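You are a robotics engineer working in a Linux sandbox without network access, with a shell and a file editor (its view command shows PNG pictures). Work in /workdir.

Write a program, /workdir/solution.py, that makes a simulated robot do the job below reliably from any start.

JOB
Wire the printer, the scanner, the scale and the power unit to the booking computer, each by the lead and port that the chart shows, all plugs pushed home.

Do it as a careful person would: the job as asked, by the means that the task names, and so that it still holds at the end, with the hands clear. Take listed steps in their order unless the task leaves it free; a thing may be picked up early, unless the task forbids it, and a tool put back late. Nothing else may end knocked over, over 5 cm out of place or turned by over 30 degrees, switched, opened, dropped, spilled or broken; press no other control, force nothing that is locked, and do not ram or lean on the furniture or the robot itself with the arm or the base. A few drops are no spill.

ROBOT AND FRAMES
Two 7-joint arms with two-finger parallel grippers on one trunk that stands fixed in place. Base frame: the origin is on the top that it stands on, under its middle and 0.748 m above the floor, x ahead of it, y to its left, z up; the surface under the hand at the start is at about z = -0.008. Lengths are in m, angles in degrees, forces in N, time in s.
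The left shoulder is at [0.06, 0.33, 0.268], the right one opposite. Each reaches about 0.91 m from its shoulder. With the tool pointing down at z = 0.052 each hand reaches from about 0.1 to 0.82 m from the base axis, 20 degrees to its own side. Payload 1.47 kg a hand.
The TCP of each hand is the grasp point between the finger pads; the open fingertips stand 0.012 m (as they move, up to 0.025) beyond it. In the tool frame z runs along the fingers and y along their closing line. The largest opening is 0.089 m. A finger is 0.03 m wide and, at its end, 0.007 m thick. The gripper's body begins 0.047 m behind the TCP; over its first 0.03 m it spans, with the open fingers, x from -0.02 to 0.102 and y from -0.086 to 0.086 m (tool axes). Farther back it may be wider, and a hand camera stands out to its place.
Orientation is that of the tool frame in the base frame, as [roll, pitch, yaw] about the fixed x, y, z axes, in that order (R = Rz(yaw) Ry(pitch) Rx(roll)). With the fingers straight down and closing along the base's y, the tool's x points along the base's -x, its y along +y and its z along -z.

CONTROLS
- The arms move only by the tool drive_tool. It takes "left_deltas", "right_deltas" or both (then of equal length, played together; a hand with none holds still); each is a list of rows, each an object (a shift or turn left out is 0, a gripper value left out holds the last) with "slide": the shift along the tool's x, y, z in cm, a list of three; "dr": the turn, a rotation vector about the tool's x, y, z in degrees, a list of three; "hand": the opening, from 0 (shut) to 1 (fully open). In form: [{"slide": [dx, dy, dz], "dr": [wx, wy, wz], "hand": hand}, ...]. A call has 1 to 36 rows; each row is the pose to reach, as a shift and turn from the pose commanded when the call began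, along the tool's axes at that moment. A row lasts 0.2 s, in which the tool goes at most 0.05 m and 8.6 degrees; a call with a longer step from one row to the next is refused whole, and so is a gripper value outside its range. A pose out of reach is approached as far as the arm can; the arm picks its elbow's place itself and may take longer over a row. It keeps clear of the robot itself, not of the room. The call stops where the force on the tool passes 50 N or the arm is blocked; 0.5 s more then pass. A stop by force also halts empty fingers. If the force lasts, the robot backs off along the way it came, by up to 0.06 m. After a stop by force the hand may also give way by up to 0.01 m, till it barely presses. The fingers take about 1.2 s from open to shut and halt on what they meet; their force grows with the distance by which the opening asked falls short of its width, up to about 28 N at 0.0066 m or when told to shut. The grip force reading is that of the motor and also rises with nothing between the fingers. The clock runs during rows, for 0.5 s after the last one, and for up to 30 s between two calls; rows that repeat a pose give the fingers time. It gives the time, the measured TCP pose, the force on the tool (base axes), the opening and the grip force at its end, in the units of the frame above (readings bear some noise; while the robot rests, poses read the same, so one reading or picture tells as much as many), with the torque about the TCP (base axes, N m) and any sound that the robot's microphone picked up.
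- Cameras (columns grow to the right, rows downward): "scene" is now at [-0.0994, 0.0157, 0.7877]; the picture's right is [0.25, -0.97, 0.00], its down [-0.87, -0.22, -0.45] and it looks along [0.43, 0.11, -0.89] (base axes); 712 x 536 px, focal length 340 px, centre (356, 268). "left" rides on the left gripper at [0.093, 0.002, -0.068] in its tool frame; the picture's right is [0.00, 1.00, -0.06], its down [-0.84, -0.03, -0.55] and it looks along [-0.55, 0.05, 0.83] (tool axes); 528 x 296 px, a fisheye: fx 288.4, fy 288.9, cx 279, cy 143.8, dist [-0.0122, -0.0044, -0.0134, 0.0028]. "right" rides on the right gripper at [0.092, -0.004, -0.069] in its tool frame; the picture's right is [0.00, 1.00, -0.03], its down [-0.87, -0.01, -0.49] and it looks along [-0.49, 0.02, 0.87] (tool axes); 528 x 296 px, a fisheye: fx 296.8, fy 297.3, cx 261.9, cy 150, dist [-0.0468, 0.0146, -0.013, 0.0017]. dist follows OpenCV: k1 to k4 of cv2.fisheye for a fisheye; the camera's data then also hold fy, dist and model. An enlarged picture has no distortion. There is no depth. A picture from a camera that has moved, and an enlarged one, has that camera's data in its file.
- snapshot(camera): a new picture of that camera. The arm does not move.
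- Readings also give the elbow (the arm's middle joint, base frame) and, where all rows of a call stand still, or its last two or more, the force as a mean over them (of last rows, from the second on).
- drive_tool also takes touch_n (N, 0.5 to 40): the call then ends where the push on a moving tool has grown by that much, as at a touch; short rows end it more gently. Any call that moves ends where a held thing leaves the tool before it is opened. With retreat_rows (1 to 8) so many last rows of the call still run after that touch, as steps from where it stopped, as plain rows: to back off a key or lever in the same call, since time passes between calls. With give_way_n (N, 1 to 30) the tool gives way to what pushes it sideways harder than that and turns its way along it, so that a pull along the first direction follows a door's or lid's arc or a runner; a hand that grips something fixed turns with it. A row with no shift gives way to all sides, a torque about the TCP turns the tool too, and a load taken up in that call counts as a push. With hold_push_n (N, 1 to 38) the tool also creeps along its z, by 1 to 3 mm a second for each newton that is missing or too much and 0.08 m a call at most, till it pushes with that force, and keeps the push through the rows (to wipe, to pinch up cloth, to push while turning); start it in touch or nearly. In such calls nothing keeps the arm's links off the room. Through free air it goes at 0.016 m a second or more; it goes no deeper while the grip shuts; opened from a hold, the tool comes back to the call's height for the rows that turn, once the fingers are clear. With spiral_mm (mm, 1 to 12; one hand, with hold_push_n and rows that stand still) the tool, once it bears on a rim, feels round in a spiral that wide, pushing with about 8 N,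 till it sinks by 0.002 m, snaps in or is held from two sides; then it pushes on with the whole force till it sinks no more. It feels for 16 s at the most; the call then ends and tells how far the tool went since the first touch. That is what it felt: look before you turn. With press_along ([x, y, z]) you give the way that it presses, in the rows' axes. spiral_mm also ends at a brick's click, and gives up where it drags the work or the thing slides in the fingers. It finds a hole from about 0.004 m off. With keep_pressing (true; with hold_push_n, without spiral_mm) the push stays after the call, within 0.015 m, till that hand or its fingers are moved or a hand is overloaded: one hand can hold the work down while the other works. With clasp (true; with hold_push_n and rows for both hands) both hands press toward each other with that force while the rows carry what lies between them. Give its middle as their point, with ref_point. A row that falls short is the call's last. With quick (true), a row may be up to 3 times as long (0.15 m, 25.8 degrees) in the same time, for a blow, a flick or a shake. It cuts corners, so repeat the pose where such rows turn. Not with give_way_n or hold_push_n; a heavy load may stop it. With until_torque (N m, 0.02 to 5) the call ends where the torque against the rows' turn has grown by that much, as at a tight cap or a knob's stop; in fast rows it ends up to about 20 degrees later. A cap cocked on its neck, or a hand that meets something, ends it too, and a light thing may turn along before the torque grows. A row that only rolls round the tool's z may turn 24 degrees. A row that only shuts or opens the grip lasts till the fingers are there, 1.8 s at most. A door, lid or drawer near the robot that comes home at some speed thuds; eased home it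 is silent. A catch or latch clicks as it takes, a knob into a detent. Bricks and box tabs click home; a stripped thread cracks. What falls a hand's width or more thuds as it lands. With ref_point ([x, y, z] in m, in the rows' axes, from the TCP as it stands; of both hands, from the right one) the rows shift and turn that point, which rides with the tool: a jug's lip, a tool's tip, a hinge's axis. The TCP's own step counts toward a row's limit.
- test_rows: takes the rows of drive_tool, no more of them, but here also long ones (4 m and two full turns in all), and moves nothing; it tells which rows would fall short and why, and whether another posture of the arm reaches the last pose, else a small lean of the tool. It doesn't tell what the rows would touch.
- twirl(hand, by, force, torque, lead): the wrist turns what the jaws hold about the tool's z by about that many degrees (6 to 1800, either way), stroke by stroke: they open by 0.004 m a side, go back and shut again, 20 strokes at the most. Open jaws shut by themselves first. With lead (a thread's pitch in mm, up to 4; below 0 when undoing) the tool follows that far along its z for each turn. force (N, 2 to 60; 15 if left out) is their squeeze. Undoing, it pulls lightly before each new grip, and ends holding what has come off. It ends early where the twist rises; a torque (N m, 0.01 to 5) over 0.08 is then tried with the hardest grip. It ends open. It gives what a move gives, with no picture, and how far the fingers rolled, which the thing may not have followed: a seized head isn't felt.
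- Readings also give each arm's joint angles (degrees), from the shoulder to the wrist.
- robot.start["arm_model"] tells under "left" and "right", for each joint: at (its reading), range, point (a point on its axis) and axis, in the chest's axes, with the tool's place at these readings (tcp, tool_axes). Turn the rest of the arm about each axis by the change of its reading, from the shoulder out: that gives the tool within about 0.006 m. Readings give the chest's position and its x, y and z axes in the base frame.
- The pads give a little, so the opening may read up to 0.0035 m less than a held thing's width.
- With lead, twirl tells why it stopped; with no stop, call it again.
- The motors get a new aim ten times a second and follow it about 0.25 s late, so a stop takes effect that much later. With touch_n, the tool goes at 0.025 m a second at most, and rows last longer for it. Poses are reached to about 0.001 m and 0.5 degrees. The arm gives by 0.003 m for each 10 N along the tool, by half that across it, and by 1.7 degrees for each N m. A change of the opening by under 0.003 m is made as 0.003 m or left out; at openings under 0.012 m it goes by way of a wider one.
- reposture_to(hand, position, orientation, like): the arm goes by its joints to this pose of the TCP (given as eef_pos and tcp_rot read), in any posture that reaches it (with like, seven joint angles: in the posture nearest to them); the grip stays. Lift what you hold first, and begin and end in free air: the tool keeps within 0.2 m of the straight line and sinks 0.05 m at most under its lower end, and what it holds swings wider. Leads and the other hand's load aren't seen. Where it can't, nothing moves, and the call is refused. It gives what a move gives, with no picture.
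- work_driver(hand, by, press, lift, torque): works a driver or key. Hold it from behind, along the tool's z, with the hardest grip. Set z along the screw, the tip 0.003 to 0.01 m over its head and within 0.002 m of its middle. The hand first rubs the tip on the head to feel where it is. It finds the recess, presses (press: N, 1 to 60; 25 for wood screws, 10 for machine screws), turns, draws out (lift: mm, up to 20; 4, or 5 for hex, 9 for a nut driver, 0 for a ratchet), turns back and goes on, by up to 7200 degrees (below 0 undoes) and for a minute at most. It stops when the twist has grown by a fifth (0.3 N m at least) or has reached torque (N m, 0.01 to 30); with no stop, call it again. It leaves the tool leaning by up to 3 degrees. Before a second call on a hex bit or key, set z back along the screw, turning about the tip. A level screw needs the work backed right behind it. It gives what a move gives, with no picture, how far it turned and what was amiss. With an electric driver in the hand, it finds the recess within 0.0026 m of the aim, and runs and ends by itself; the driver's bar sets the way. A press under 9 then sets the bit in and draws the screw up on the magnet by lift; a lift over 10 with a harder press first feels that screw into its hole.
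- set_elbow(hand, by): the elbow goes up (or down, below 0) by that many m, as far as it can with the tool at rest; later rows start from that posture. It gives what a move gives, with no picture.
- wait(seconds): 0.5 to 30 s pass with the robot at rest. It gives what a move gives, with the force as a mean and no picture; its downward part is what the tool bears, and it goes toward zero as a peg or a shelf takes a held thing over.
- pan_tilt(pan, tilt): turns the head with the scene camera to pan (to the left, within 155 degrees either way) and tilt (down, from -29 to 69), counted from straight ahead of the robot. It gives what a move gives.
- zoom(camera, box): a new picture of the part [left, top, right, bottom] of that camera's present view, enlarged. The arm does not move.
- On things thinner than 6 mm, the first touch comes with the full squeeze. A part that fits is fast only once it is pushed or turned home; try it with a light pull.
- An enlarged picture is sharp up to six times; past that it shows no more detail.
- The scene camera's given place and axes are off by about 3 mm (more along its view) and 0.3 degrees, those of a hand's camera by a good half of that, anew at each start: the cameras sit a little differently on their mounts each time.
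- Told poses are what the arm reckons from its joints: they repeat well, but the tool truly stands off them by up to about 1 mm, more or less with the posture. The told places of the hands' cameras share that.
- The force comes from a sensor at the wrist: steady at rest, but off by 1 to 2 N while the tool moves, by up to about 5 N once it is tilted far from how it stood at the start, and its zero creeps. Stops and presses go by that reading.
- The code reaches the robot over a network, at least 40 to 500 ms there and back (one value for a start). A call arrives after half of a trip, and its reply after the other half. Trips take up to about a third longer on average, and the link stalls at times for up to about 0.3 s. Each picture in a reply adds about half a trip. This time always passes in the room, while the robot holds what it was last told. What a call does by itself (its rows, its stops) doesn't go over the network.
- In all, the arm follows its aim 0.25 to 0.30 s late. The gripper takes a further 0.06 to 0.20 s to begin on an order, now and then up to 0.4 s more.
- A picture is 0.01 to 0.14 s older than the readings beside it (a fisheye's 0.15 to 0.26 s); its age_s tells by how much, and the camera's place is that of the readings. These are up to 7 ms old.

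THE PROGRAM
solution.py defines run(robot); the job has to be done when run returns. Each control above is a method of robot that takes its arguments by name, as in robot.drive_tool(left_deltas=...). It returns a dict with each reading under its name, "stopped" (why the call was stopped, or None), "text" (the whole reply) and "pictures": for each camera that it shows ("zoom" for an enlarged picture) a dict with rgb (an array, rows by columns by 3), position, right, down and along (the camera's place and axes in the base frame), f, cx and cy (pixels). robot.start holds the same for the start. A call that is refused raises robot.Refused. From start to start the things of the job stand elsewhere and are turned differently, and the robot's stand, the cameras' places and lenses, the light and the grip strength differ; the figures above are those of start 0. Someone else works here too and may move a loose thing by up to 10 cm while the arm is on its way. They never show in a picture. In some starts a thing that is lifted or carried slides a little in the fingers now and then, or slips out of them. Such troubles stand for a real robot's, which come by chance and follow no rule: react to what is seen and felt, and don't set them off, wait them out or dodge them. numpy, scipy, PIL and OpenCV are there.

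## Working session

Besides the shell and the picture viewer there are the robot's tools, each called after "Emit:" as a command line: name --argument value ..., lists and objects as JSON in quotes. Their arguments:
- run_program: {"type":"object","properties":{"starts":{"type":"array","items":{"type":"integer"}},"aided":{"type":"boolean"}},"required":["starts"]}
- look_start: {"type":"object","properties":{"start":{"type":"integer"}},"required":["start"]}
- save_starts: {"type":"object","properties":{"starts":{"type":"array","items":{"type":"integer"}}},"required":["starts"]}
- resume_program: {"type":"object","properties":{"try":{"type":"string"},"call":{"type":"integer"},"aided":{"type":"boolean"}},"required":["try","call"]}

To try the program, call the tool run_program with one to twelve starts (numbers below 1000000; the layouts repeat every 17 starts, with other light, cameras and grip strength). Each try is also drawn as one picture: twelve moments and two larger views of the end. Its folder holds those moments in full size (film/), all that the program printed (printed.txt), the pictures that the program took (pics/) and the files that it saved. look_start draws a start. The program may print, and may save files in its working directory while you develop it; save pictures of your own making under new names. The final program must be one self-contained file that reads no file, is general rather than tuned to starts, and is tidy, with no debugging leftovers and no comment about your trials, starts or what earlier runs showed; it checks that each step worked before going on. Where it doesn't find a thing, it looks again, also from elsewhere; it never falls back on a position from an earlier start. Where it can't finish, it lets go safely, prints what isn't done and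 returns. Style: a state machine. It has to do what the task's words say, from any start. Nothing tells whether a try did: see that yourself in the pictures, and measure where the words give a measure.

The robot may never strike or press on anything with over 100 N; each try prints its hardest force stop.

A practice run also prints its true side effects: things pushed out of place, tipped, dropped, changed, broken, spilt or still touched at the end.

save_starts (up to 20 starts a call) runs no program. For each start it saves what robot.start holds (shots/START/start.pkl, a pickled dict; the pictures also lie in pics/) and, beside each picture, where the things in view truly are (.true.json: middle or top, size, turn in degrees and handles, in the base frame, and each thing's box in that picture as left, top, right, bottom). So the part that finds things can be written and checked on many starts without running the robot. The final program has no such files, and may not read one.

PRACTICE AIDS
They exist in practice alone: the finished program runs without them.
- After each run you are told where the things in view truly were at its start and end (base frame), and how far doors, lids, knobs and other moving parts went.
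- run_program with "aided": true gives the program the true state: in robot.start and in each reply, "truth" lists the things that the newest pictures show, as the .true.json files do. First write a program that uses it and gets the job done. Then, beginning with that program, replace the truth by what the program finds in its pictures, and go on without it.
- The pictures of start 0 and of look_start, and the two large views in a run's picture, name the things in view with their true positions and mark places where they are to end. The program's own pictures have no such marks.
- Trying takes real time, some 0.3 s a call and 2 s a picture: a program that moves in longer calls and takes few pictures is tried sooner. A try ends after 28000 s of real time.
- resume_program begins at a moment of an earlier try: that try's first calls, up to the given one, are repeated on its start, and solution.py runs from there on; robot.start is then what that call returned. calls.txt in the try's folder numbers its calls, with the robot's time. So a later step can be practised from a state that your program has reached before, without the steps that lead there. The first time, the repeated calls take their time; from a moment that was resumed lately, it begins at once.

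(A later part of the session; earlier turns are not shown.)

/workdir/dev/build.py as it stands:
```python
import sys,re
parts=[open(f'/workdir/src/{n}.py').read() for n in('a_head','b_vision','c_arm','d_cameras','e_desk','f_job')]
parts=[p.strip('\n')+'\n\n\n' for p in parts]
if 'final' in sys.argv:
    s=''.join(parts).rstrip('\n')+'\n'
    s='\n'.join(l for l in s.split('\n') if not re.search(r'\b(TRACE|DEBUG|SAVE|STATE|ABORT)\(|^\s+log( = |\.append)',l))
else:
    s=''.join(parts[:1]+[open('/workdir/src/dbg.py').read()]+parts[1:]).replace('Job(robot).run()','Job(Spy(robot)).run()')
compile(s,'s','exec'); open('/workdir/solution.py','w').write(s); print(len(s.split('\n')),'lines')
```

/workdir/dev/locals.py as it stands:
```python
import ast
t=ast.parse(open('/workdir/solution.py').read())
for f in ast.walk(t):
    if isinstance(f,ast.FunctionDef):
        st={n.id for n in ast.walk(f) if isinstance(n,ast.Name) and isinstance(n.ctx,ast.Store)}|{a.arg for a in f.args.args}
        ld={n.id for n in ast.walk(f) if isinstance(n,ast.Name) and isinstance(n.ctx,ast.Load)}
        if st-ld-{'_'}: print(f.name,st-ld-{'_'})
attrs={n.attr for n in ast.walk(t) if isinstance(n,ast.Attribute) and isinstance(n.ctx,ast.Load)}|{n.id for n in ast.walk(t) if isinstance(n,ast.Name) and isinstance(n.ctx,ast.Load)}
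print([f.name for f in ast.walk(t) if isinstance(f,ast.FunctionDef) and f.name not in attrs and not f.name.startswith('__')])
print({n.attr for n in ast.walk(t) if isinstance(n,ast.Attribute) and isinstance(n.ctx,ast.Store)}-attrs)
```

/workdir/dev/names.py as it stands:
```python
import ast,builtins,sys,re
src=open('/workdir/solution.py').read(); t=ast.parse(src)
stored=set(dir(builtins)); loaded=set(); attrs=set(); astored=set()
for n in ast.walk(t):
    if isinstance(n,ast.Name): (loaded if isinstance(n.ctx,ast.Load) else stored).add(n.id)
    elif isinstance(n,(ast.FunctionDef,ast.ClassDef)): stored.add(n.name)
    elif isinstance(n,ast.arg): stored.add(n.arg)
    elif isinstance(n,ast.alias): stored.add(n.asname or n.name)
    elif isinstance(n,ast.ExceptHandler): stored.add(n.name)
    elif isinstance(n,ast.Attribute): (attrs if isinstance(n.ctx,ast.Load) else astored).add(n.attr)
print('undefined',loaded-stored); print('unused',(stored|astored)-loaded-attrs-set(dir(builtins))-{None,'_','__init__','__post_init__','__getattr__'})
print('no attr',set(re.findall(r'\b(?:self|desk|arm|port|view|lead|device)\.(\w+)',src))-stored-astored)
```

View /workdir/tmp/a.png

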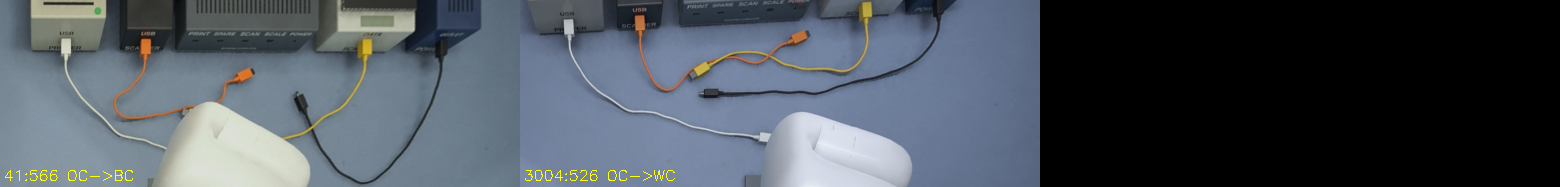

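Emit:
run_program --starts '[3040,3057,3016,3020,3025,3024]' --aided true

```text
start 3040: the program ran to its end; ended at 1529 s after 933 calls; force stops 0; side effects: none; picture: runs/047_start3040/film.png
truly, at the start (base frame, m): white lead middle [0.172, 0.155, -0.002]; white plug middle [0.188, 0.374, -0.001], turned 18.0 degrees; white plug middle [0.125, -0.057, -0.001], turned -156.0 degrees; orange lead middle [0.228, 0.104, -0.003]; orange plug middle [0.164, 0.305, -0.001], turned 18.0 degrees; orange plug middle [0.291, -0.098, -0.001], turned -162.0 degrees; yellow lead middle [0.384, -0.148, -0.003]; yellow plug middle [0.383, 0.056, 0.001], turned 0.0 degrees; yellow plug middle [0.386, -0.351, 0.001], turned -180.0 degrees; black lead middle [0.286, -0.12, -0.003]; black plug middle [0.315, 0.124, 0.0], turned 6.0 degrees; black plug middle [0.249, -0.362, 0.0], turned 162.0 degrees; desk scanner middle [0.454, 0.212, 0.077], turned -91.0 degrees; desk scale middle [0.457, -0.202, 0.029], turned -89.0 degrees; booking computer middle [0.465, 0.02, 0.026], turned -88.0 degrees; wiring chart middle [0.632, -0.059, 0.126], turned -88.0 degrees
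truly, at the end (base frame, m): white lead middle [0.279, 0.227, 0.011]; white plug middle [0.383, 0.344, 0.029], turned -87.0 degrees; white plug middle [0.393, 0.109, 0.029], turned -88.0 degrees; orange lead middle [0.29, 0.111, 0.011]; orange plug middle [0.389, 0.21, 0.029], turned -88.0 degrees; orange plug middle [0.397, 0.017, 0.03], turned -88.0 degrees; yellow lead middle [0.308, -0.114, 0.013]; yellow plug middle [0.4, -0.029, 0.03], turned -88.0 degrees; yellow plug middle [0.407, -0.205, 0.03], turned -88.0 degrees; black lead middle [0.297, -0.215, 0.009]; black plug middle [0.4, -0.075, 0.03], turned -88.0 degrees; black plug middle [0.412, -0.356, 0.03], turned -88.0 degrees
933  All plugs are home.

start 3057: the program ran to its end; ended at 1494 s after 927 calls; force stops 0; side effects: none; picture: runs/047_start3057/film.png
truly, at the start (base frame, m): white lead middle [0.172, 0.155, -0.002]; white plug middle [0.188, 0.374, -0.001], turned 18.0 degrees; white plug middle [0.125, -0.057, -0.001], turned -156.0 degrees; orange lead middle [0.228, 0.104, -0.003]; orange plug middle [0.164, 0.305, -0.001], turned 18.0 degrees; orange plug middle [0.291, -0.098, -0.001], turned -162.0 degrees; yellow lead middle [0.384, -0.148, -0.003]; yellow plug middle [0.383, 0.056, 0.001], turned 0.0 degrees; yellow plug middle [0.386, -0.351, 0.001], turned -180.0 degrees; black lead middle [0.286, -0.12, -0.003]; black plug middle [0.315, 0.124, 0.0], turned 6.0 degrees; black plug middle [0.249, -0.362, 0.0], turned 162.0 degrees; desk scanner middle [0.454, 0.212, 0.077], turned -91.0 degrees; desk scale middle [0.457, -0.202, 0.029], turned -89.0 degrees; booking computer middle [0.465, 0.02, 0.026], turned -88.0 degrees; waybill printer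 middle [0.406, 0.382, 0.049], turned -53.0 degrees
truly, at the end (base frame, m): white lead middle [0.279, 0.228, 0.011]; white plug middle [0.383, 0.346, 0.029], turned -88.0 degrees; white plug middle [0.393, 0.109, 0.029], turned -88.0 degrees; orange lead middle [0.29, 0.111, 0.011]; orange plug middle [0.389, 0.209, 0.029], turned -88.0 degrees; orange plug middle [0.396, 0.017, 0.029], turned -88.0 degrees; yellow lead middle [0.309, -0.115, 0.014]; yellow plug middle [0.4, -0.029, 0.03], turned -88.0 degrees; yellow plug middle [0.407, -0.205, 0.03], turned -88.0 degrees; black lead middle [0.297, -0.214, 0.009]; black plug middle [0.4, -0.075, 0.03], turned -88.0 degrees; black plug middle [0.412, -0.354, 0.03], turned -88.0 degrees
927  All plugs are home.

start 3016: the program ran to its end; ended at 1335 s after 878 calls; force stops 0; side effects: none; picture: runs/047_start3016/film.png
truly, at the start (base frame, m): white lead middle [0.224, -0.473, 0.002]; white plug middle [0.246, -0.249, 0.005], turned -5.0 degrees; white plug middle [0.107, -0.646, 0.005], turned 104.0 degrees; orange lead middle [0.289, -0.226, 0.003]; orange plug middle [0.302, -0.028, 0.005], turned -17.0 degrees; orange plug middle [0.328, -0.418, 0.005], turned 179.0 degrees; yellow lead middle [0.194, -0.473, 0.003]; yellow plug middle [0.282, -0.3, 0.006], turned -31.0 degrees; yellow plug middle [0.209, -0.657, 0.006], turned -147.0 degrees; black lead middle [0.354, -0.42, 0.003]; black plug middle [0.348, -0.173, 0.006], turned 1.0 degrees; black plug middle [0.36, -0.667, 0.006], turned -179.0 degrees; waybill printer middle [0.435, -0.103, 0.055], turned -86.0 degrees; desk scanner middle [0.434, -0.251, 0.082], turned -96.0 degrees; power unit middle [0.389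, -0.842, 0.034], turned -101.0 degrees
truly, at the end (base frame, m): white lead middle [0.264, -0.227, 0.015]; white plug middle [0.371, -0.104, 0.035], turned -90.0 degrees; white plug middle [0.371, -0.344, 0.035], turned -90.0 degrees; orange lead middle [0.286, -0.328, 0.016]; orange plug middle [0.371, -0.251, 0.035], turned -90.0 degrees; orange plug middle [0.37, -0.435, 0.035], turned -92.0 degrees; yellow lead middle [0.289, -0.604, 0.024]; yellow plug middle [0.372, -0.482, 0.035], turned -90.0 degrees; yellow plug middle [0.371, -0.658, 0.035], turned -89.0 degrees; black lead middle [0.258, -0.659, 0.014]; black plug middle [0.37, -0.528, 0.035], turned -90.0 degrees; black plug middle [0.369, -0.798, 0.035], turned -90.0 degrees
168 POWER UNIT lift_device: the right arm was stopped: stopped in row 6 (right hand): the held thing left the tool; the commanded pose is now the
588 BLACK>COMPUTER shift_plug: the fingers do not get down beside the plug
878  All plugs are home.

start 3020: the program ran to its end; ended at 1607 s after 805 calls; force stops 0; side effects: none; picture: runs/047_start3020/film.png
truly, at the start (base frame, m): white lead middle [0.164, 0.122, -0.005]; white plug middle [0.235, 0.321, -0.002], turned 14.0 degrees; white plug middle [0.18, -0.078, -0.002], turned -142.0 degrees; orange lead middle [0.292, 0.166, -0.005]; orange plug middle [0.305, 0.356, -0.002], turned -29.0 degrees; orange plug middle [0.314, -0.026, -0.002], turned 157.0 degrees; yellow lead middle [0.346, -0.072, -0.004]; yellow plug middle [0.388, 0.122, -0.001], turned -26.0 degrees; yellow plug middle [0.325, -0.271, -0.001], turned 165.0 degrees; black lead middle [0.25, -0.107, -0.004]; black plug middle [0.255, 0.138, -0.001], turned -5.0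 degrees; black plug middle [0.25, -0.351, -0.001], turned -179.0 degrees; desk scale middle [0.445, -0.187, 0.028], turned -95.0 degrees; wiring chart middle [0.629, -0.024, 0.125], turned -91.0 degrees; booking computer middle [0.474, 0.045, 0.024], turned -92.0 degrees; desk scanner middle [0.406, 0.244, 0.075], turned -90.0 degrees
truly, at the end (base frame, m): white lead middle [0.303, 0.264, 0.01]; white plug middle [0.415, 0.374, 0.028], turned -92.0 degrees; white plug middle [0.408, 0.138, 0.028], turned -92.0 degrees; orange lead middle [0.305, 0.15, 0.01]; orange plug middle [0.41, 0.238, 0.028], turned -92.0 degrees; orange plug middle [0.405, 0.047, 0.028], turned -92.0 degrees; yellow lead middle [0.304, -0.087, 0.01]; yellow plug middle [0.405, 0.001, 0.028], turned -92.0 degrees; yellow plug middle [0.4, -0.189, 0.028], turned -92.0 degrees; black lead middle [0.289, -0.176, 0.008]; black plug middle [0.402, -0.045, 0.028], turned -92.0 degrees; black plug middle [0.394, -0.322, 0.028], turned -92.0 degrees
805  All plugs are home.

start 3025: the program ran to its end; ended at 1393 s after 854 calls; force stops 0; side effects: none; picture: runs/047_start3025/film.png
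truly, at the start (base frame, m): white lead middle [0.305, -0.148, 0.003]; white plug middle [0.331, 0.07, 0.005], turned 11.0 degrees; white plug middle [0.238, -0.359, 0.005], turned 175.0 degrees; orange lead middle [0.336, -0.203, 0.004]; orange plug middle [0.277, -0.003, 0.005], turned 28.0 degrees; orange plug middle [0.371, -0.41, 0.005], turned -171.0 degrees; yellow lead middle [0.252, -0.526, 0.003]; yellow plug middle [0.286, -0.329, 0.007], turned -17.0 degrees; yellow plug middle [0.277, -0.724, 0.007], turned -162.0 degrees; black lead middle [0.323, -0.453, 0.003]; black plug middle [0.299, -0.218, 0.007], turned 12.0 degrees; black plug middle [0.307, -0.696, 0.006], turned 178.0 degrees; waybill printer middle [0.458, -0.069, 0.055], turned -87.0 degrees; desk scanner middle [0.446, -0.21, 0.083], turned -87.0 degrees; power unit middle [0.401, -0.821, 0.035], turned -82.0 degrees; booking computer middle [0.458, -0.407, 0.032], turned -91.0 degrees
truly, at the end (base frame, m): white lead middle [0.295, -0.17, 0.018]; white plug middle [0.393, -0.068, 0.036], turned -90.0 degrees; white plug middle [0.39, -0.314, 0.036], turned -91.0 degrees; orange lead middle [0.288, -0.3, 0.018]; orange plug middle [0.391, -0.208, 0.036], turned -91.0 degrees; orange plug middle [0.388, -0.405, 0.036], turned -91.0 degrees; yellow lead middle [0.302, -0.577, 0.025]; yellow plug middle [0.39, -0.452, 0.036], turned -91.0 degrees; yellow plug middle [0.378, -0.649, 0.036], turned -82.0 degrees; black lead middle [0.275, -0.632, 0.015]; black plug middle [0.388, -0.498, 0.036], turned -91.0 degrees; black plug middle [0.384, -0.767, 0.036], turned -91.0 degrees
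854  All plugs are home.

start 3024: the program ran to its end; ended at 1146 s after 685 calls; force stops 0; side effects: none; picture: runs/047_start3024/film.png
truly, at the start (base frame, m): white lead middle [0.302, 0.378, -0.001]; white plug middle [0.226, 0.587, 0.002], turned 41.0 degrees; white plug middle [0.308, 0.15, 0.002], turned -178.0 degrees; orange lead middle [0.255, 0.122, 0.0]; orange plug middle [0.251, 0.325, 0.002], turned 15.0 degrees; orange plug middle [0.147, -0.027, 0.002], turned 105.0 degrees; yellow lead middle [0.373, 0.042, 0.0]; yellow plug middle [0.352, 0.239, 0.003], turned 8.0 degrees; yellow plug middle [0.304, -0.123, 0.003], turned 111.0 degrees; black lead middle [0.223, -0.024, 0.0]; black plug middle [0.186, 0.194, 0.003], turned 67.0 degrees; black plug middle [0.272, -0.25, 0.003], turned -137.0 degrees; desk scanner middle [0.449, 0.307, 0.079], turned -96.0 degrees; waybill printer middle [0.455, 0.434, 0.052], turned -93.0 degrees; desk scale middle [0.456, -0.098, 0.032], turned -86.0 degrees; booking computer middle [0.466, 0.111, 0.028], turned -89.0 degrees
truly, at the end (base frame, m): white lead middle [0.284, 0.318, 0.013]; white plug middle [0.391, 0.432, 0.032], turned -89.0 degrees; white plug middle [0.395, 0.202, 0.032], turned -89.0 degrees; orange lead middle [0.292, 0.206, 0.014]; orange plug middle [0.393, 0.3, 0.032], turned -89.0 degrees; orange plug middle [0.397, 0.109, 0.032], turned -89.0 degrees; yellow lead middle [0.299, -0.019, 0.013]; yellow plug middle [0.4, 0.064, 0.032], turned -89.0 degrees; yellow plug middle [0.402, -0.099, 0.032], turned -89.0 degrees; black lead middle [0.291, -0.11, 0.012]; black plug middle [0.399, 0.018, 0.032], turned -89.0 degrees; black plug middle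 [0.404, -0.252, 0.032], turned -89.0 degrees
685  All plugs are home.
```

```bash
cd /workdir && python dev/build.py final && python dev/names.py && python dev/locals.py; awk 'length>120' solution.py; wc -l solution.py; grep -n -i "truth\|dbg\|open(" solution.py | head -20
```

```text
1867 lines
undefined set()
unused set()
no attr set()
[]
set()
1866 solution.py
1218:    def in_the_open(self, place):
1232:            return 4 * (not self.in_the_open(place)) + round(sum(other.harm(port, place) for other in self.ports))
1247:        return [place for place in places if self.in_the_open(place)]
1267:            goals = [goal for goal in goals if self.in_the_open(goal) and goal.distance(anchor.origin) < length - 0.01]
```

```bash
cd /workdir && sed -n 1,520p solution.py
```

```text
"""Wires the printer, scanner, scale and power unit to the booking computer as the chart shows."""
import itertools
from contextlib import suppress
from dataclasses import dataclass, replace
from functools import cached_property, lru_cache

import cv2
import numpy as np
from PIL import Image, ImageDraw, ImageFont
from scipy.optimize import linear_sum_assignment, minimize
from scipy.sparse.csgraph import dijkstra, minimum_spanning_tree
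from scipy.spatial.transform import Rotation

# ---------------------------------------------------------------- geometry

UP = np.array([0.0, 0.0, 1.0])
FINGERS_DOWN = np.diag([-1.0, 1.0, -1.0])


class StepFailed(Exception):
    """A step did not have the effect that it should have."""


def turn(axis, degrees):
    c, s = np.cos(np.radians(degrees)), np.sin(np.radians(degrees))
    i, j = {"x": (1, 2), "y": (2, 0), "z": (0, 1)}[axis]
    matrix = np.eye(3)
    matrix[i, i], matrix[i, j], matrix[j, i], matrix[j, j] = c, -s, s, c
    return matrix


def tool(heading, lean=0.0):
    """Tool axes with the fingers down and the hand's camera looking along the heading."""
    return turn("z", heading) @ turn("y", -lean) @ FINGERS_DOWN


def wrap(degrees):
    return (degrees + 180.0) % 360.0 - 180.0


def bearing(vector):
    return float(np.degrees(np.arctan2(vector[1], vector[0])))


def rotation_vector(matrix):
    return Rotation.from_matrix(matrix).as_rotvec(degrees=True)


def rotation_matrix(vector):
    return Rotation.from_rotvec(vector, degrees=True).as_matrix()


def poses_between(start, goal, step, turn_step):
    """Evenly spaced (position, axes) pairs after start, up to and with goal."""
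    twist = rotation_vector(start[1].T @ goal[1])
    shift = goal[0] - start[0]
    count = int(np.ceil(max(np.linalg.norm(shift) / step, np.linalg.norm(twist) / turn_step, 1)))
    return [(start[0] + shift * k / count, start[1] @ rotation_matrix(twist * k / count))
            for k in range(1, count + 1)]


@dataclass(eq=False)
class Place:
    """A level frame: x runs along the heading and y to its left."""
    origin: np.ndarray
    heading: float

    @property
    def axes(self):
        return turn("z", self.heading)

    def at(self, x=0.0, y=0.0, z=0.0):
        return self.origin + self.axes @ (x, y, z)

    def world(self, points):
        return self.origin + np.asarray(points) @ self.axes.T

    def local(self, points):
        return (np.asarray(points) - self.origin) @ self.axes

    def distance(self, point):
        return float(np.hypot(*(point - self.origin)[:2]))

    def moved(self, x=0.0, y=0.0, z=0.0, degrees=0.0):
        return Place(self.at(x, y, z), self.heading + degrees)


# ---------------------------------------------------------------- what the things look like

# Each tone is a range of some of these logarithms: light (brightness against the desk's), red and blue (against
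# green), tint (their distance from the desk's), above and below (a narrow thing's brightness against what lies
# round it), stripes (fine contrast).
SLACK = {"light": 0.13, "red": 0.06, "blue": 0.06, "tint": 0.05, "above": 0.06, "below": 0.10, "stripes": 0.015}
TONES = {
    "desk": {"light": (-0.70, 0.18), "tint": (0.0, 0.07)},
    "pale": {"light": (0.10, 2.0), "red": (-0.08, 0.10), "blue": (-0.20, 0.02)},
    "paper": {"light": (-0.30, 2.0), "red": (-0.06, 0.10), "blue": (-0.22, -0.02)},
    "shaded": {"light": (-0.60, 0.40), "red": (-0.10, 0.08), "blue": (-0.18, 0.02)},
    "grey": {"light": (-0.65, -0.08), "red": (-0.12, 0.02), "blue": (-0.06, 0.07)},
    "display": {"light": (-0.35, 0.20), "red": (-0.20, -0.06), "blue": (-0.30, -0.12)},
    "slate": {"light": (-3.0, -0.15), "red": (-0.30, 0.05), "blue": (-0.10, 0.20)},
    "steel": {"light": (-3.0, -0.10), "red": (-0.25, 0.10), "blue": (-0.14, 0.13)},
    "dim": {"light": (-3.0, -0.38), "red": (-0.25, 0.10), "blue": (-0.14, 0.13)},
    "dark": {"light": (-3.0, -0.55), "red": (-0.25, 0.10), "blue": (-0.14, 0.13)},
    "blue": {"light": (-1.9, -0.45), "red": (-0.60, -0.12), "blue": (0.20, 0.70)},
    "red": {"light": (-2.3, -0.30), "red": (0.35, 4.0), "blue": (-0.50, 0.80)},
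    "grille": {"light": (-1.5, -0.05), "stripes": (0.045, 1.0)},
    "gleaming": {"light": (-3.0, -0.25), "red": (-0.25, 0.15), "blue": (-0.18, 0.18), "tint": (0.08, 1.0),
                 "below": (0.2, 9.0)},
    "WHITE": {"light": (-0.10, 2.0), "red": (-0.08, 0.10), "blue": (-0.18, 0.04), "above": (0.22, 9.0)},
    "BLACK": {"light": (-3.0, -0.35), "red": (-0.25, 0.15), "blue": (-0.18, 0.18), "below": (0.45, 9.0)},
    "ORANGE": {"light": (-1.0, 1.0), "red": (0.36, 2.0), "blue": (-4.0, -0.14)},
    "YELLOW": {"light": (-1.0, 1.0), "red": (-0.05, 0.26), "blue": (-4.0, -0.45)},
}
OFF_WHITE = np.array([0.985, 1.0, 0.965])


@dataclass
class Block:
    """A box with rounded edges, in its thing's frame. Its tones are those of its top and its sides."""
    x: tuple
    y: tuple
    z: tuple
    radius: float
    top: str
    side: str = None
    lean: float = 0.0
    outlined: bool = True

    def __post_init__(self):
        bounds = np.array([self.x, self.y, self.z], float)
        self.axes = turn("y", self.lean)
        self.middle, self.half = self.axes @ bounds.mean(axis=1), np.diff(bounds)[:, 0] / 2

    def own(self, points):
        return (points - self.middle) @ self.axes

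    def distance(self, points):
        return np.linalg.norm(np.maximum(np.abs(self.own(points)) - self.half, 0), axis=1)

    def corners(self, margin):
        return self.middle + np.array(list(itertools.product((1, -1), repeat=3))) * (self.half + margin) @ self.axes.T

    def hides(self, points, eye):
        points, eye = self.own(points), self.own(eye)
        rays, half = eye - points + 1e-12, self.half - 0.35 * self.radius
        first, second = (-half - points) / rays, (half - points) / rays
        enter, leave = np.minimum(first, second).max(axis=1), np.maximum(first, second).min(axis=1)
        return (enter < leave) & (leave > 1e-4)

    def faces(self, eye, spacing):
        """A tone and a grid of points for each face that looks toward the eye."""
        sight = self.own(eye) / np.linalg.norm(self.own(eye))
        spreads = [np.linspace(-1, 1, max(int(half / spacing), 4)) * max(half - 0.7 * spacing, 0.7 * half)
                   for half in self.half]
        for axis, tone in enumerate((self.side, self.side, self.top)):
            if tone and abs(sight[axis]) > 0.25 and np.delete(self.half, axis).min() > 0.002:
                grid = itertools.product(*spreads[:axis], [np.sign(sight[axis]) * self.half[axis]], *spreads[axis + 1:])
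                yield tone, self.middle + np.array(list(grid)) @ self.axes.T

    def edges(self, eye, spacing):
        """Points along each edge in sight, the directions across it, and the tone inside if it is an outline."""
        eye, core = self.own(eye), np.maximum(self.half - self.radius, 0)
        for (i, j), signs in itertools.product(((0, 1), (0, 2), (1, 2)), itertools.product((1, -1), repeat=2)):
            along = 3 - i - j
            seen = [axis for axis, sign in zip((i, j), signs) if sign * eye[axis] > self.half[axis]]
            count = int(2 * core[along] / spacing)
            if not (self.outlined and seen and count):
                continue
            outward = np.zeros(3)
            outward[[i, j]] = signs
            points = outward * core + np.outer((np.arange(count) + 0.5) / count * 2 - 1, np.eye(3)[along] * core)
            across = np.cross(np.eye(3)[along], eye - points)
            across *= np.where(across @ outward < 0, -1, 1)[:, None] / np.linalg.norm(across, axis=1)[:, None]
            points = points + self.radius * (across if len(seen) == 1 else outward / np.sqrt(2))
            tone = None if len(seen) == 2 else self.top if seen == [2] else self.side
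            yield self.middle + points @ self.axes.T, across @ self.axes.T, tone


@dataclass
class Shape:
    """Blocks on the desk. x runs from a device's front to its back, and from a plug's cord to its tip."""
    blocks: list
    spacing: float = 0.008
    ground: str = None   # the tone to both sides of it
    is_plug: bool = False

    def in_sight(self, block, points, eye):
        hidden = [other.hides(points, eye) for other in self.blocks if other.radius and other is not block]
        return ~np.any(hidden + [np.zeros(len(points), bool)], axis=0)

    def edges(self, eye, blocks=None, spacing=None):
        for block in blocks or self.blocks:
            for points, across, tone in block.edges(eye, spacing or self.spacing):
                keep = self.in_sight(block, points, eye)
                yield points[keep], across[keep], tone

    def patches(self, eye):
        """Groups of (tone, points): one that should not show the tones, round the outline, then one for each block."""
        toned = [block for block in self.blocks if block.top or block.side]
        outline = [(points, across, tone) for points, across, tone in self.edges(eye, toned) if tone]
        groups = [[(tone, (points + self.spacing * across)[::2]) for points, across, tone in outline]]
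        groups += [[(tone, points[self.in_sight(block, points, eye)])
                    for tone, points in block.faces(eye, self.spacing)] for block in toned]
        if self.ground:
            groups += [[(self.ground, (points + 1.5 * self.spacing * across)[np.sign(across[:, 1].round(2)) == side])
                        for points, across, _ in outline] for side in (1, -1)]
        return [[(tone, points) for tone, points in group if len(points)] for group in groups]


def span(width, middle=0.0):
    return middle - width / 2, middle + width / 2


DEPTH = 0.11
FRONT = -DEPTH / 2
PORT_HEIGHT = 0.036


def case(width, height, top, side):
    return Block(span(DEPTH), span(width), (0.004, height), 0.003, top, side)


def grille(width, height):
    return Block(span(0.06, 0.006), span(width), (height, height + 0.0005), 0.0, "grille")


DEVICES = {
    "COMPUTER": Shape([case(0.24, 0.064, None, "dim"), grille(0.203, 0.064)]),
    "PRINTER": Shape([case(0.13, 0.094, "paper", "shaded"),
                      Block(span(0.063, 0.016), span(0.104), (0.088, 0.111), 0.006, "grey"),
                      Block(span(0.005, -0.032), span(0.088), (0.094, 0.0945), 0.0, None)]),
    "SCANNER": Shape([case(0.085, 0.064, "dark", "dark"),
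                      Block(span(0.046, 0.030), span(0.072), (0.110, 0.166), 0.008, "dark", "dark"),
                      Block((0.006, 0.007), span(0.055), (0.116, 0.157), 0.0, None, "red")]),
    "SCALE": Shape([case(0.14, 0.064, "pale", "shaded"),
                    Block(span(0.070, 0.016), span(0.133), (0.066, 0.071), 0.0, "steel"),
                    Block(span(0.020, -0.038), span(0.060), (0.064, 0.0645), 0.0, "display")]),
    "POWER UNIT": Shape([case(0.08, 0.070, "blue", "blue"), grille(0.043, 0.070)]),
}
PORT_NAMES = ("PRINT", "SPARE", "SCAN", "SCALE", "POWER")
PORT_PITCH = 0.046
BODY = 0.028
CORD = 0.0045
CORD_OPENING = CORD + 0.012


@dataclass
class Lead:
    """The sizes of a lead's plugs and of the ports that take them."""
    colour: str
    width: float
    height: float
    tip: float
    tip_size: tuple
    port: tuple
    round_port: bool = False

    @property
    def opening(self):
        return self.width + 0.009

    @property
    def diagonal(self):
        return np.hypot(self.width, self.height)

    def roll(self, gap):
        """How far a plug is rolled over between fingers that hold it by its edges at this gap."""
        return bearing((self.width, self.height)) - np.degrees(np.arccos(min(gap / self.diagonal, 1.0)))

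    @cached_property
    def plug(self):
        level, colour, (tip_width, tip_height) = self.height / 2, self.colour, self.tip_size
        top, side = {"WHITE": (colour, None), "BLACK": ("gleaming", colour)}.get(colour, (colour, colour))
        return Shape([Block(span(BODY), span(self.width), (0.0, self.height), 0.002, top, side),
                      Block((-0.034, -BODY / 2), span(0.0055), span(0.0055, level), 0.002, colour),
                      Block((BODY / 2, BODY / 2 + self.tip), span(tip_width), span(tip_height, level), 0.0, None)],
                     0.004, is_plug=True)

    @cached_property
    def cord(self):
        return Shape([Block(span(0.03), span(CORD), (0.0, CORD), 0.002, self.colour, self.colour)], 0.005, "desk")


LEADS = {lead.colour: lead for lead in (
    Lead("WHITE", 0.018, 0.011, 0.009, (0.012, 0.0045), (0.0144, 0.0067)),
    Lead("ORANGE", 0.018, 0.011, 0.009, (0.012, 0.0045), (0.0144, 0.0067)),
    Lead("YELLOW", 0.017, 0.014, 0.013, (0.0117, 0.008), (0.014, 0.0104)),
    Lead("BLACK", 0.013, 0.013, 0.010, (0.005, 0.005), (0.0077, 0.0077), True))}

CHART_LEAN = 30.0
CHART = Shape([Block((0.0, 0.003), span(0.42), (0.05, 0.306), 0.0, None, None, CHART_LEAN),
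               Block((-0.0005, 0.0), (-0.06, 0.21), (0.05, 0.306), 0.0, None, "paper", CHART_LEAN, False),
               Block((-0.0005, 0.0), (-0.202, -0.072), (0.045, 0.263), 0.0, None, "slate", CHART_LEAN)], 0.01)
CHART_ROWS = 0.206 - 0.0463 * np.arange(4)


# ---------------------------------------------------------------- pictures

def usual_colour(rgb):
    """The colour that most of these pixels are near to."""
    pixels = rgb.reshape(-1, 3)
    pixels = np.log(pixels[::max(len(pixels) // 3000, 1)] + 8.0)
    tones = np.c_[pixels.mean(axis=1) / 0.2, (pixels[:, ::2] - pixels[:, 1:2]) / 0.035]
    near = np.abs(tones[::15, None] - tones).max(axis=2) < 1
    return np.exp(np.median(pixels[near[near.sum(axis=1).argmax()]], axis=0)) - 8.0


class View:
    """A picture together with its camera."""

    def __init__(self, picture):
        self.picture = picture
        self.rgb = np.asarray(picture["rgb"], np.float32)
        self.eye = np.array(picture["position"], float)
        self.axes = np.array([picture["right"], picture["down"], picture["along"]], float).T
        self.scale = picture["f"] * abs(self.axes[2, 2]) / self.eye[2]
        self.desk_colour, self.balance = None, np.ones(3)
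        self.fingers = []
        self.maps = {}

    def project(self, points):
        camera = self.picture
        x, y, z = np.moveaxis((points - self.eye) @ self.axes, -1, 0)
        if camera.get("model") == "fisheye":
            radius = np.hypot(x, y) + 1e-9
            angle = np.arctan2(radius, z)
            scale = angle * np.polyval([*camera["dist"][::-1], 1.0], angle ** 2) / radius
        else:
            scale = 1 / np.maximum(z, 1e-3)
        return camera["cx"] + camera["f"] * x * scale, camera["cy"] + camera.get("fy", camera["f"]) * y * scale

    def shows(self, points):
        column, row = self.project(points)
        return (column > 2) & (row > 2) & (column < self.rgb.shape[1] - 2) & (row < self.rgb.shape[0] - 2)

    def sample(self, image, points, border=cv2.BORDER_REPLICATE):
        column, row = (np.float32(value - 0.5) for value in self.project(points))
        return cv2.remap(image, column, row, cv2.INTER_LINEAR, borderMode=border)

    def blurred(self, image, point, size):
        """The image, smoothed over a length in metres at the point."""
        pixels = size * self.picture["f"] / np.linalg.norm(point - self.eye)
        return cv2.GaussianBlur(image, (0, 0), max(pixels, 0.5))

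    def flatten(self, middle, right, up, width, height, pitch):
        """A rectangle in space as it looks from straight in front."""
        across, upward = np.meshgrid(np.arange(pitch - width, width, 2 * pitch) / 2,
                                     np.arange(height - pitch, -height, -2 * pitch) / 2)
        points = middle + across[..., None] * right + upward[..., None] * up
        return self.sample(self.blurred(self.rgb, middle, 0.4 * pitch), points)

    def without(self, image, solids):
        """The image with zeros where any of the convex solids, each given by its corners, would show."""
        image = np.array(image, np.float32)
        for corners in solids:
            cv2.fillConvexPoly(image, cv2.convexHull(np.int32(np.c_[self.project(corners)])), 0)
        return image

    def square(self, size):
        """A square of pixels that covers about that size on the desk."""
        return np.ones((int(size * self.scale / 2) * 2 + 1,) * 2, np.uint8)

    @cached_property
    def features(self):
        rgb = cv2.GaussianBlur(self.rgb, (0, 0), 0.6)
        logs, desk = (np.log(np.float32(colour) * np.float32(self.balance) + 4) for colour in (rgb, self.desk_colour))
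        red, blue = logs[..., 0] - logs[..., 1], logs[..., 2] - logs[..., 1]
        light = np.log((rgb.mean(axis=2) + 1) / np.float32(self.desk_colour.mean()))
        detail = light - cv2.GaussianBlur(light, (0, 0), 0.002 * self.scale)
        contrast = cv2.GaussianBlur(np.abs(detail), (0, 0), 0.0025 * self.scale)
        return {"light": light, "red": red, "blue": blue,
                "tint": np.hypot(red - desk[0] + desk[1], blue - desk[2] + desk[1]),
                "above": cv2.morphologyEx(light, cv2.MORPH_TOPHAT, self.square(0.03)),
                "below": cv2.morphologyEx(light, cv2.MORPH_BLACKHAT, self.square(0.03)),
                "stripes": cv2.morphologyEx(contrast, cv2.MORPH_OPEN, self.square(0.02))}

    def likeness(self, tone):
        """For each pixel, from 0 to 1, how well it fits the tone."""
        if tone not in self.maps:
            misfit = sum(((self.features[name] - np.clip(self.features[name], *limits)) / SLACK[name]) ** 2
                         for name, limits in TONES[tone].items())
            self.maps[tone] = self.without(np.exp(-misfit), self.fingers)
        return self.maps[tone]

    def strands(self, colours):
        """For each pixel, from 0 to 1, how much it looks like a lead of one of the colours."""
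        return np.minimum(np.max([self.likeness(colour) for colour in colours], axis=0), 1 - self.likeness("desk"))

    def tone_fit(self, shape, place, shifts):
        """How well the shape's tones are there, and end at its outline, for each shift of the place."""
        shares = []
        for group in shape.patches(place.local(self.eye)):
            found = [self.sample(self.likeness(tone), place.world(points) + shifts[:, None], cv2.BORDER_CONSTANT)
                     for tone, points in group]
            shares.append(np.hstack(found).mean(axis=1) if found else np.full(len(shifts), 0.4))
        fit = (1 - 0.8 * shares[0]) * np.prod(np.add(shares[1:], 0.003), axis=0) ** 0.5
        return fit * self.plug_fit(*shape.blocks[:2], place, shifts) if shape.is_plug else fit

    def plug_fit(self, body, neck, place, shifts):
        """Tells a plug from a part of something else: its top is whole, its cord ends and the desk shows beside it."""
        def rows(tone, *grid):
            points = place.world(level_grid(*grid)) + shifts[:, None]
            return self.sample(self.likeness(tone), points).reshape(len(shifts), len(grid[0]), -1)

        top = rows(body.top, np.linspace(*body.x, 4) * 0.7, np.linspace(*body.y, 5) * 0.7, body.z[1])
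        ahead = rows(neck.top, np.linspace(0.016, 0.05, 10), np.linspace(-0.01, 0.01, 11), CORD)
        bare = np.minimum(*(rows("desk", np.linspace(-0.03, 0.02, 4), side * np.linspace(0.014, 0.039, 6), CORD)
                            .mean(axis=(1, 2)) for side in (1, -1)))
        return top.mean(axis=(1, 2)) * (1 - 0.7 * ahead.max(axis=2).min(axis=1)) * np.minimum(bare / 0.4, 1)

    def edge_fit(self, shape, place, reach, width):
        """The place within about reach at which the shape's edges lie on the picture's, and their strength."""
        image = self.blurred(np.sqrt(self.rgb / self.desk_colour.mean()).astype(np.float32),
                             place.world(shape.blocks[0].middle), 0.7 * width)
        points, across, _ = zip(*shape.edges(place.local(self.eye), spacing=min(shape.spacing, 3 * width)))
        points, across = np.vstack(points), np.vstack(across) * width
        shown = self.shows(place.world(points))
        if shown.mean() < 0.4:
            return place, 0.0
        pairs = np.stack([points + across, points - across])[:, shown]
        lever = np.radians(np.hypot(*shape.blocks[0].half[:2]))

        def strength(shifts, arc):
            turned = Place(place.origin, place.heading + arc / lever).world(pairs)
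            outer, inner = (self.sample(image, side + shifts[:, None]) for side in turned)
            step = np.linalg.norm(outer - inner, axis=2)
            return (step / (step + 0.15)).mean(axis=1, dtype=float)

        steps = np.arange(-round(reach / width), round(reach / width) + 1) * width
        shifts = level_grid(steps, steps)
        table = np.array([strength(shifts, arc) for arc in steps])
        arc, shift = np.unravel_index(table.argmax(), table.shape)
        start = np.array([*shifts[shift, :2], steps[arc]])
        options = {"initial_simplex": start + 0.5 * width * np.eye(4, 3), "xatol": width / 20, "fatol": 1e-3}
        best = minimize(lambda change: -strength(np.array([[*change[:2], 0.0]]), change[2])[0], start,
                        method="Nelder-Mead", options=options)
        return Place(place.origin + (*best.x[:2], 0.0), place.heading + best.x[2] / lever), -best.fun

    def candidates(self, shape, spots, headings, count, least_fit=0.15):
        """The best places for the shape by its tones, among the spots and headings."""
        best = np.zeros((len(spots), 2))
        sectors = np.round(np.arctan2(*(spots - self.eye).T[1::-1]) / 0.3)
        for sector, heading in itertools.product(np.unique(sectors), headings):
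            inside = np.flatnonzero(sectors == sector)
            middle = spots[inside].mean(axis=0)
            fit = self.tone_fit(shape, Place(middle, heading), spots[inside] - middle)
            better = fit > best[inside, 0]
            best[inside[better]] = np.c_[fit, np.full(len(fit), heading)][better]
        for _ in range(count):
            if not len(spots) or best[:, 0].max() < least_fit:
                return
            index = best[:, 0].argmax()
            yield Place(spots[index], best[index, 1])
            best[np.linalg.norm(spots - spots[index], axis=1) < 3 * shape.spacing, 0] = 0

    def refine(self, shape, place):
        """(score, place) for the best fit of the shape near a place."""
        place, _ = self.edge_fit(shape, place, 1.2 * shape.spacing, 0.4 * shape.spacing)
        place, edges = self.edge_fit(shape, place, 0.25 * shape.spacing, 0.25 * shape.spacing)
        return edges * self.tone_fit(shape, place, np.zeros((1, 3)))[0], place

    def find(self, shape, spots, headings, count=3, guess=None):
        """(score, place) for the places where the shape seems to be, the best first."""
        steps = np.arange(-8, 9) * shape.spacing / 2
        near, turns = level_grid(steps, steps), np.arange(-9, 10, 3)
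        places = [next(self.candidates(shape, place.world(near), place.heading + turns, 1), place)
                  for place in self.candidates(shape, spots, headings, count)]
        found = sorted((self.refine(shape, place) for place in places + [guess] if place), key=lambda item: -item[0])
        return [(score, place) for rank, (score, place) in enumerate(found)
                if all(place.distance(better.origin) > 0.03 for _, better in found[:rank])]

    def best(self, shape, spots, headings, least_score, guess=None):
        """The likeliest place for a wide thing, if any. Its edges fix it to the sides; in doubt the guess wins."""
        found = self.find(shape, spots, headings)
        found += [self.refine(shape, place.moved(y=y)) for _, place in found[:1] for y in (-0.04, -0.02, 0.02, 0.04)]
        if guess:
            score, place = self.refine(shape, guess)
            found.append((1.2 * score, place))
        score, place = max(found, key=lambda item: item[0], default=(0.0, None))
        return place if score > least_score else None


def mosaic(whole, parts, enlargement):
    """One sharp picture from a pinhole camera's whole view and enlarged parts of it."""
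    picture = {**whole, **{key: whole[key] * enlargement for key in ("f", "cx", "cy")}}
    rgb = np.float32(cv2.resize(whole["rgb"], None, fx=enlargement, fy=enlargement, interpolation=cv2.INTER_CUBIC))
    for part in parts:
        scale = picture["f"] / part["f"]
        matrix = np.array([[scale, 0, picture["cx"] - 0.5 - scale * (part["cx"] - 0.5)],
                           [0, scale, picture["cy"] - 0.5 - scale * (part["cy"] - 0.5)]])
        rows, columns = (np.minimum(np.minimum(np.arange(n), np.arange(n)[::-1]) / 25, 1)
                         for n in part["rgb"].shape[:2])
        weight, sharp = (cv2.warpAffine(np.float32(image), matrix, rgb.shape[1::-1], flags=cv2.INTER_CUBIC)
                         for image in (np.outer(rows, columns), part["rgb"]))
        rgb += weight[..., None] * (sharp - rgb)
    return {**picture, "rgb": np.clip(rgb, 0, 255)}


def level_grid(xs, ys, z=0.0):
    return np.stack(np.meshgrid(xs, ys, [z], indexing="ij"), axis=-1).reshape(-1, 3)


def word_fit(patch, word, heights):
    """How much some part of the patch looks like the word, in letters that are so many pixels high."""
    sheet = Image.new("L", (600, 100))
    ImageDraw.Draw(sheet).text((20, 20), word, 255, ImageFont.load_default(60), stroke_width=1)
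    left, top, right, bottom = sheet.getbbox()
    printed = np.float32(sheet.crop((left - 8, top - 6, right + 8, bottom + 6)))
    grey = cv2.GaussianBlur(patch.mean(axis=2), (0, 0), 1.0)
    fits = [0.0]
    for height, stretch in itertools.product(heights, np.arange(0.92, 1.15, 0.03)):
        scale = height / (bottom - top)
        model = cv2.resize(printed, None, fx=scale * stretch, fy=scale, interpolation=cv2.INTER_AREA)
        model = cv2.GaussianBlur(model, (0, 0), 1.0)
        if np.less_equal(model.shape, grey.shape).all():
            fits.append(np.abs(cv2.matchTemplate(np.diff(grey), np.diff(model), cv2.TM_CCOEFF_NORMED)).max())
    return max(fits)
```

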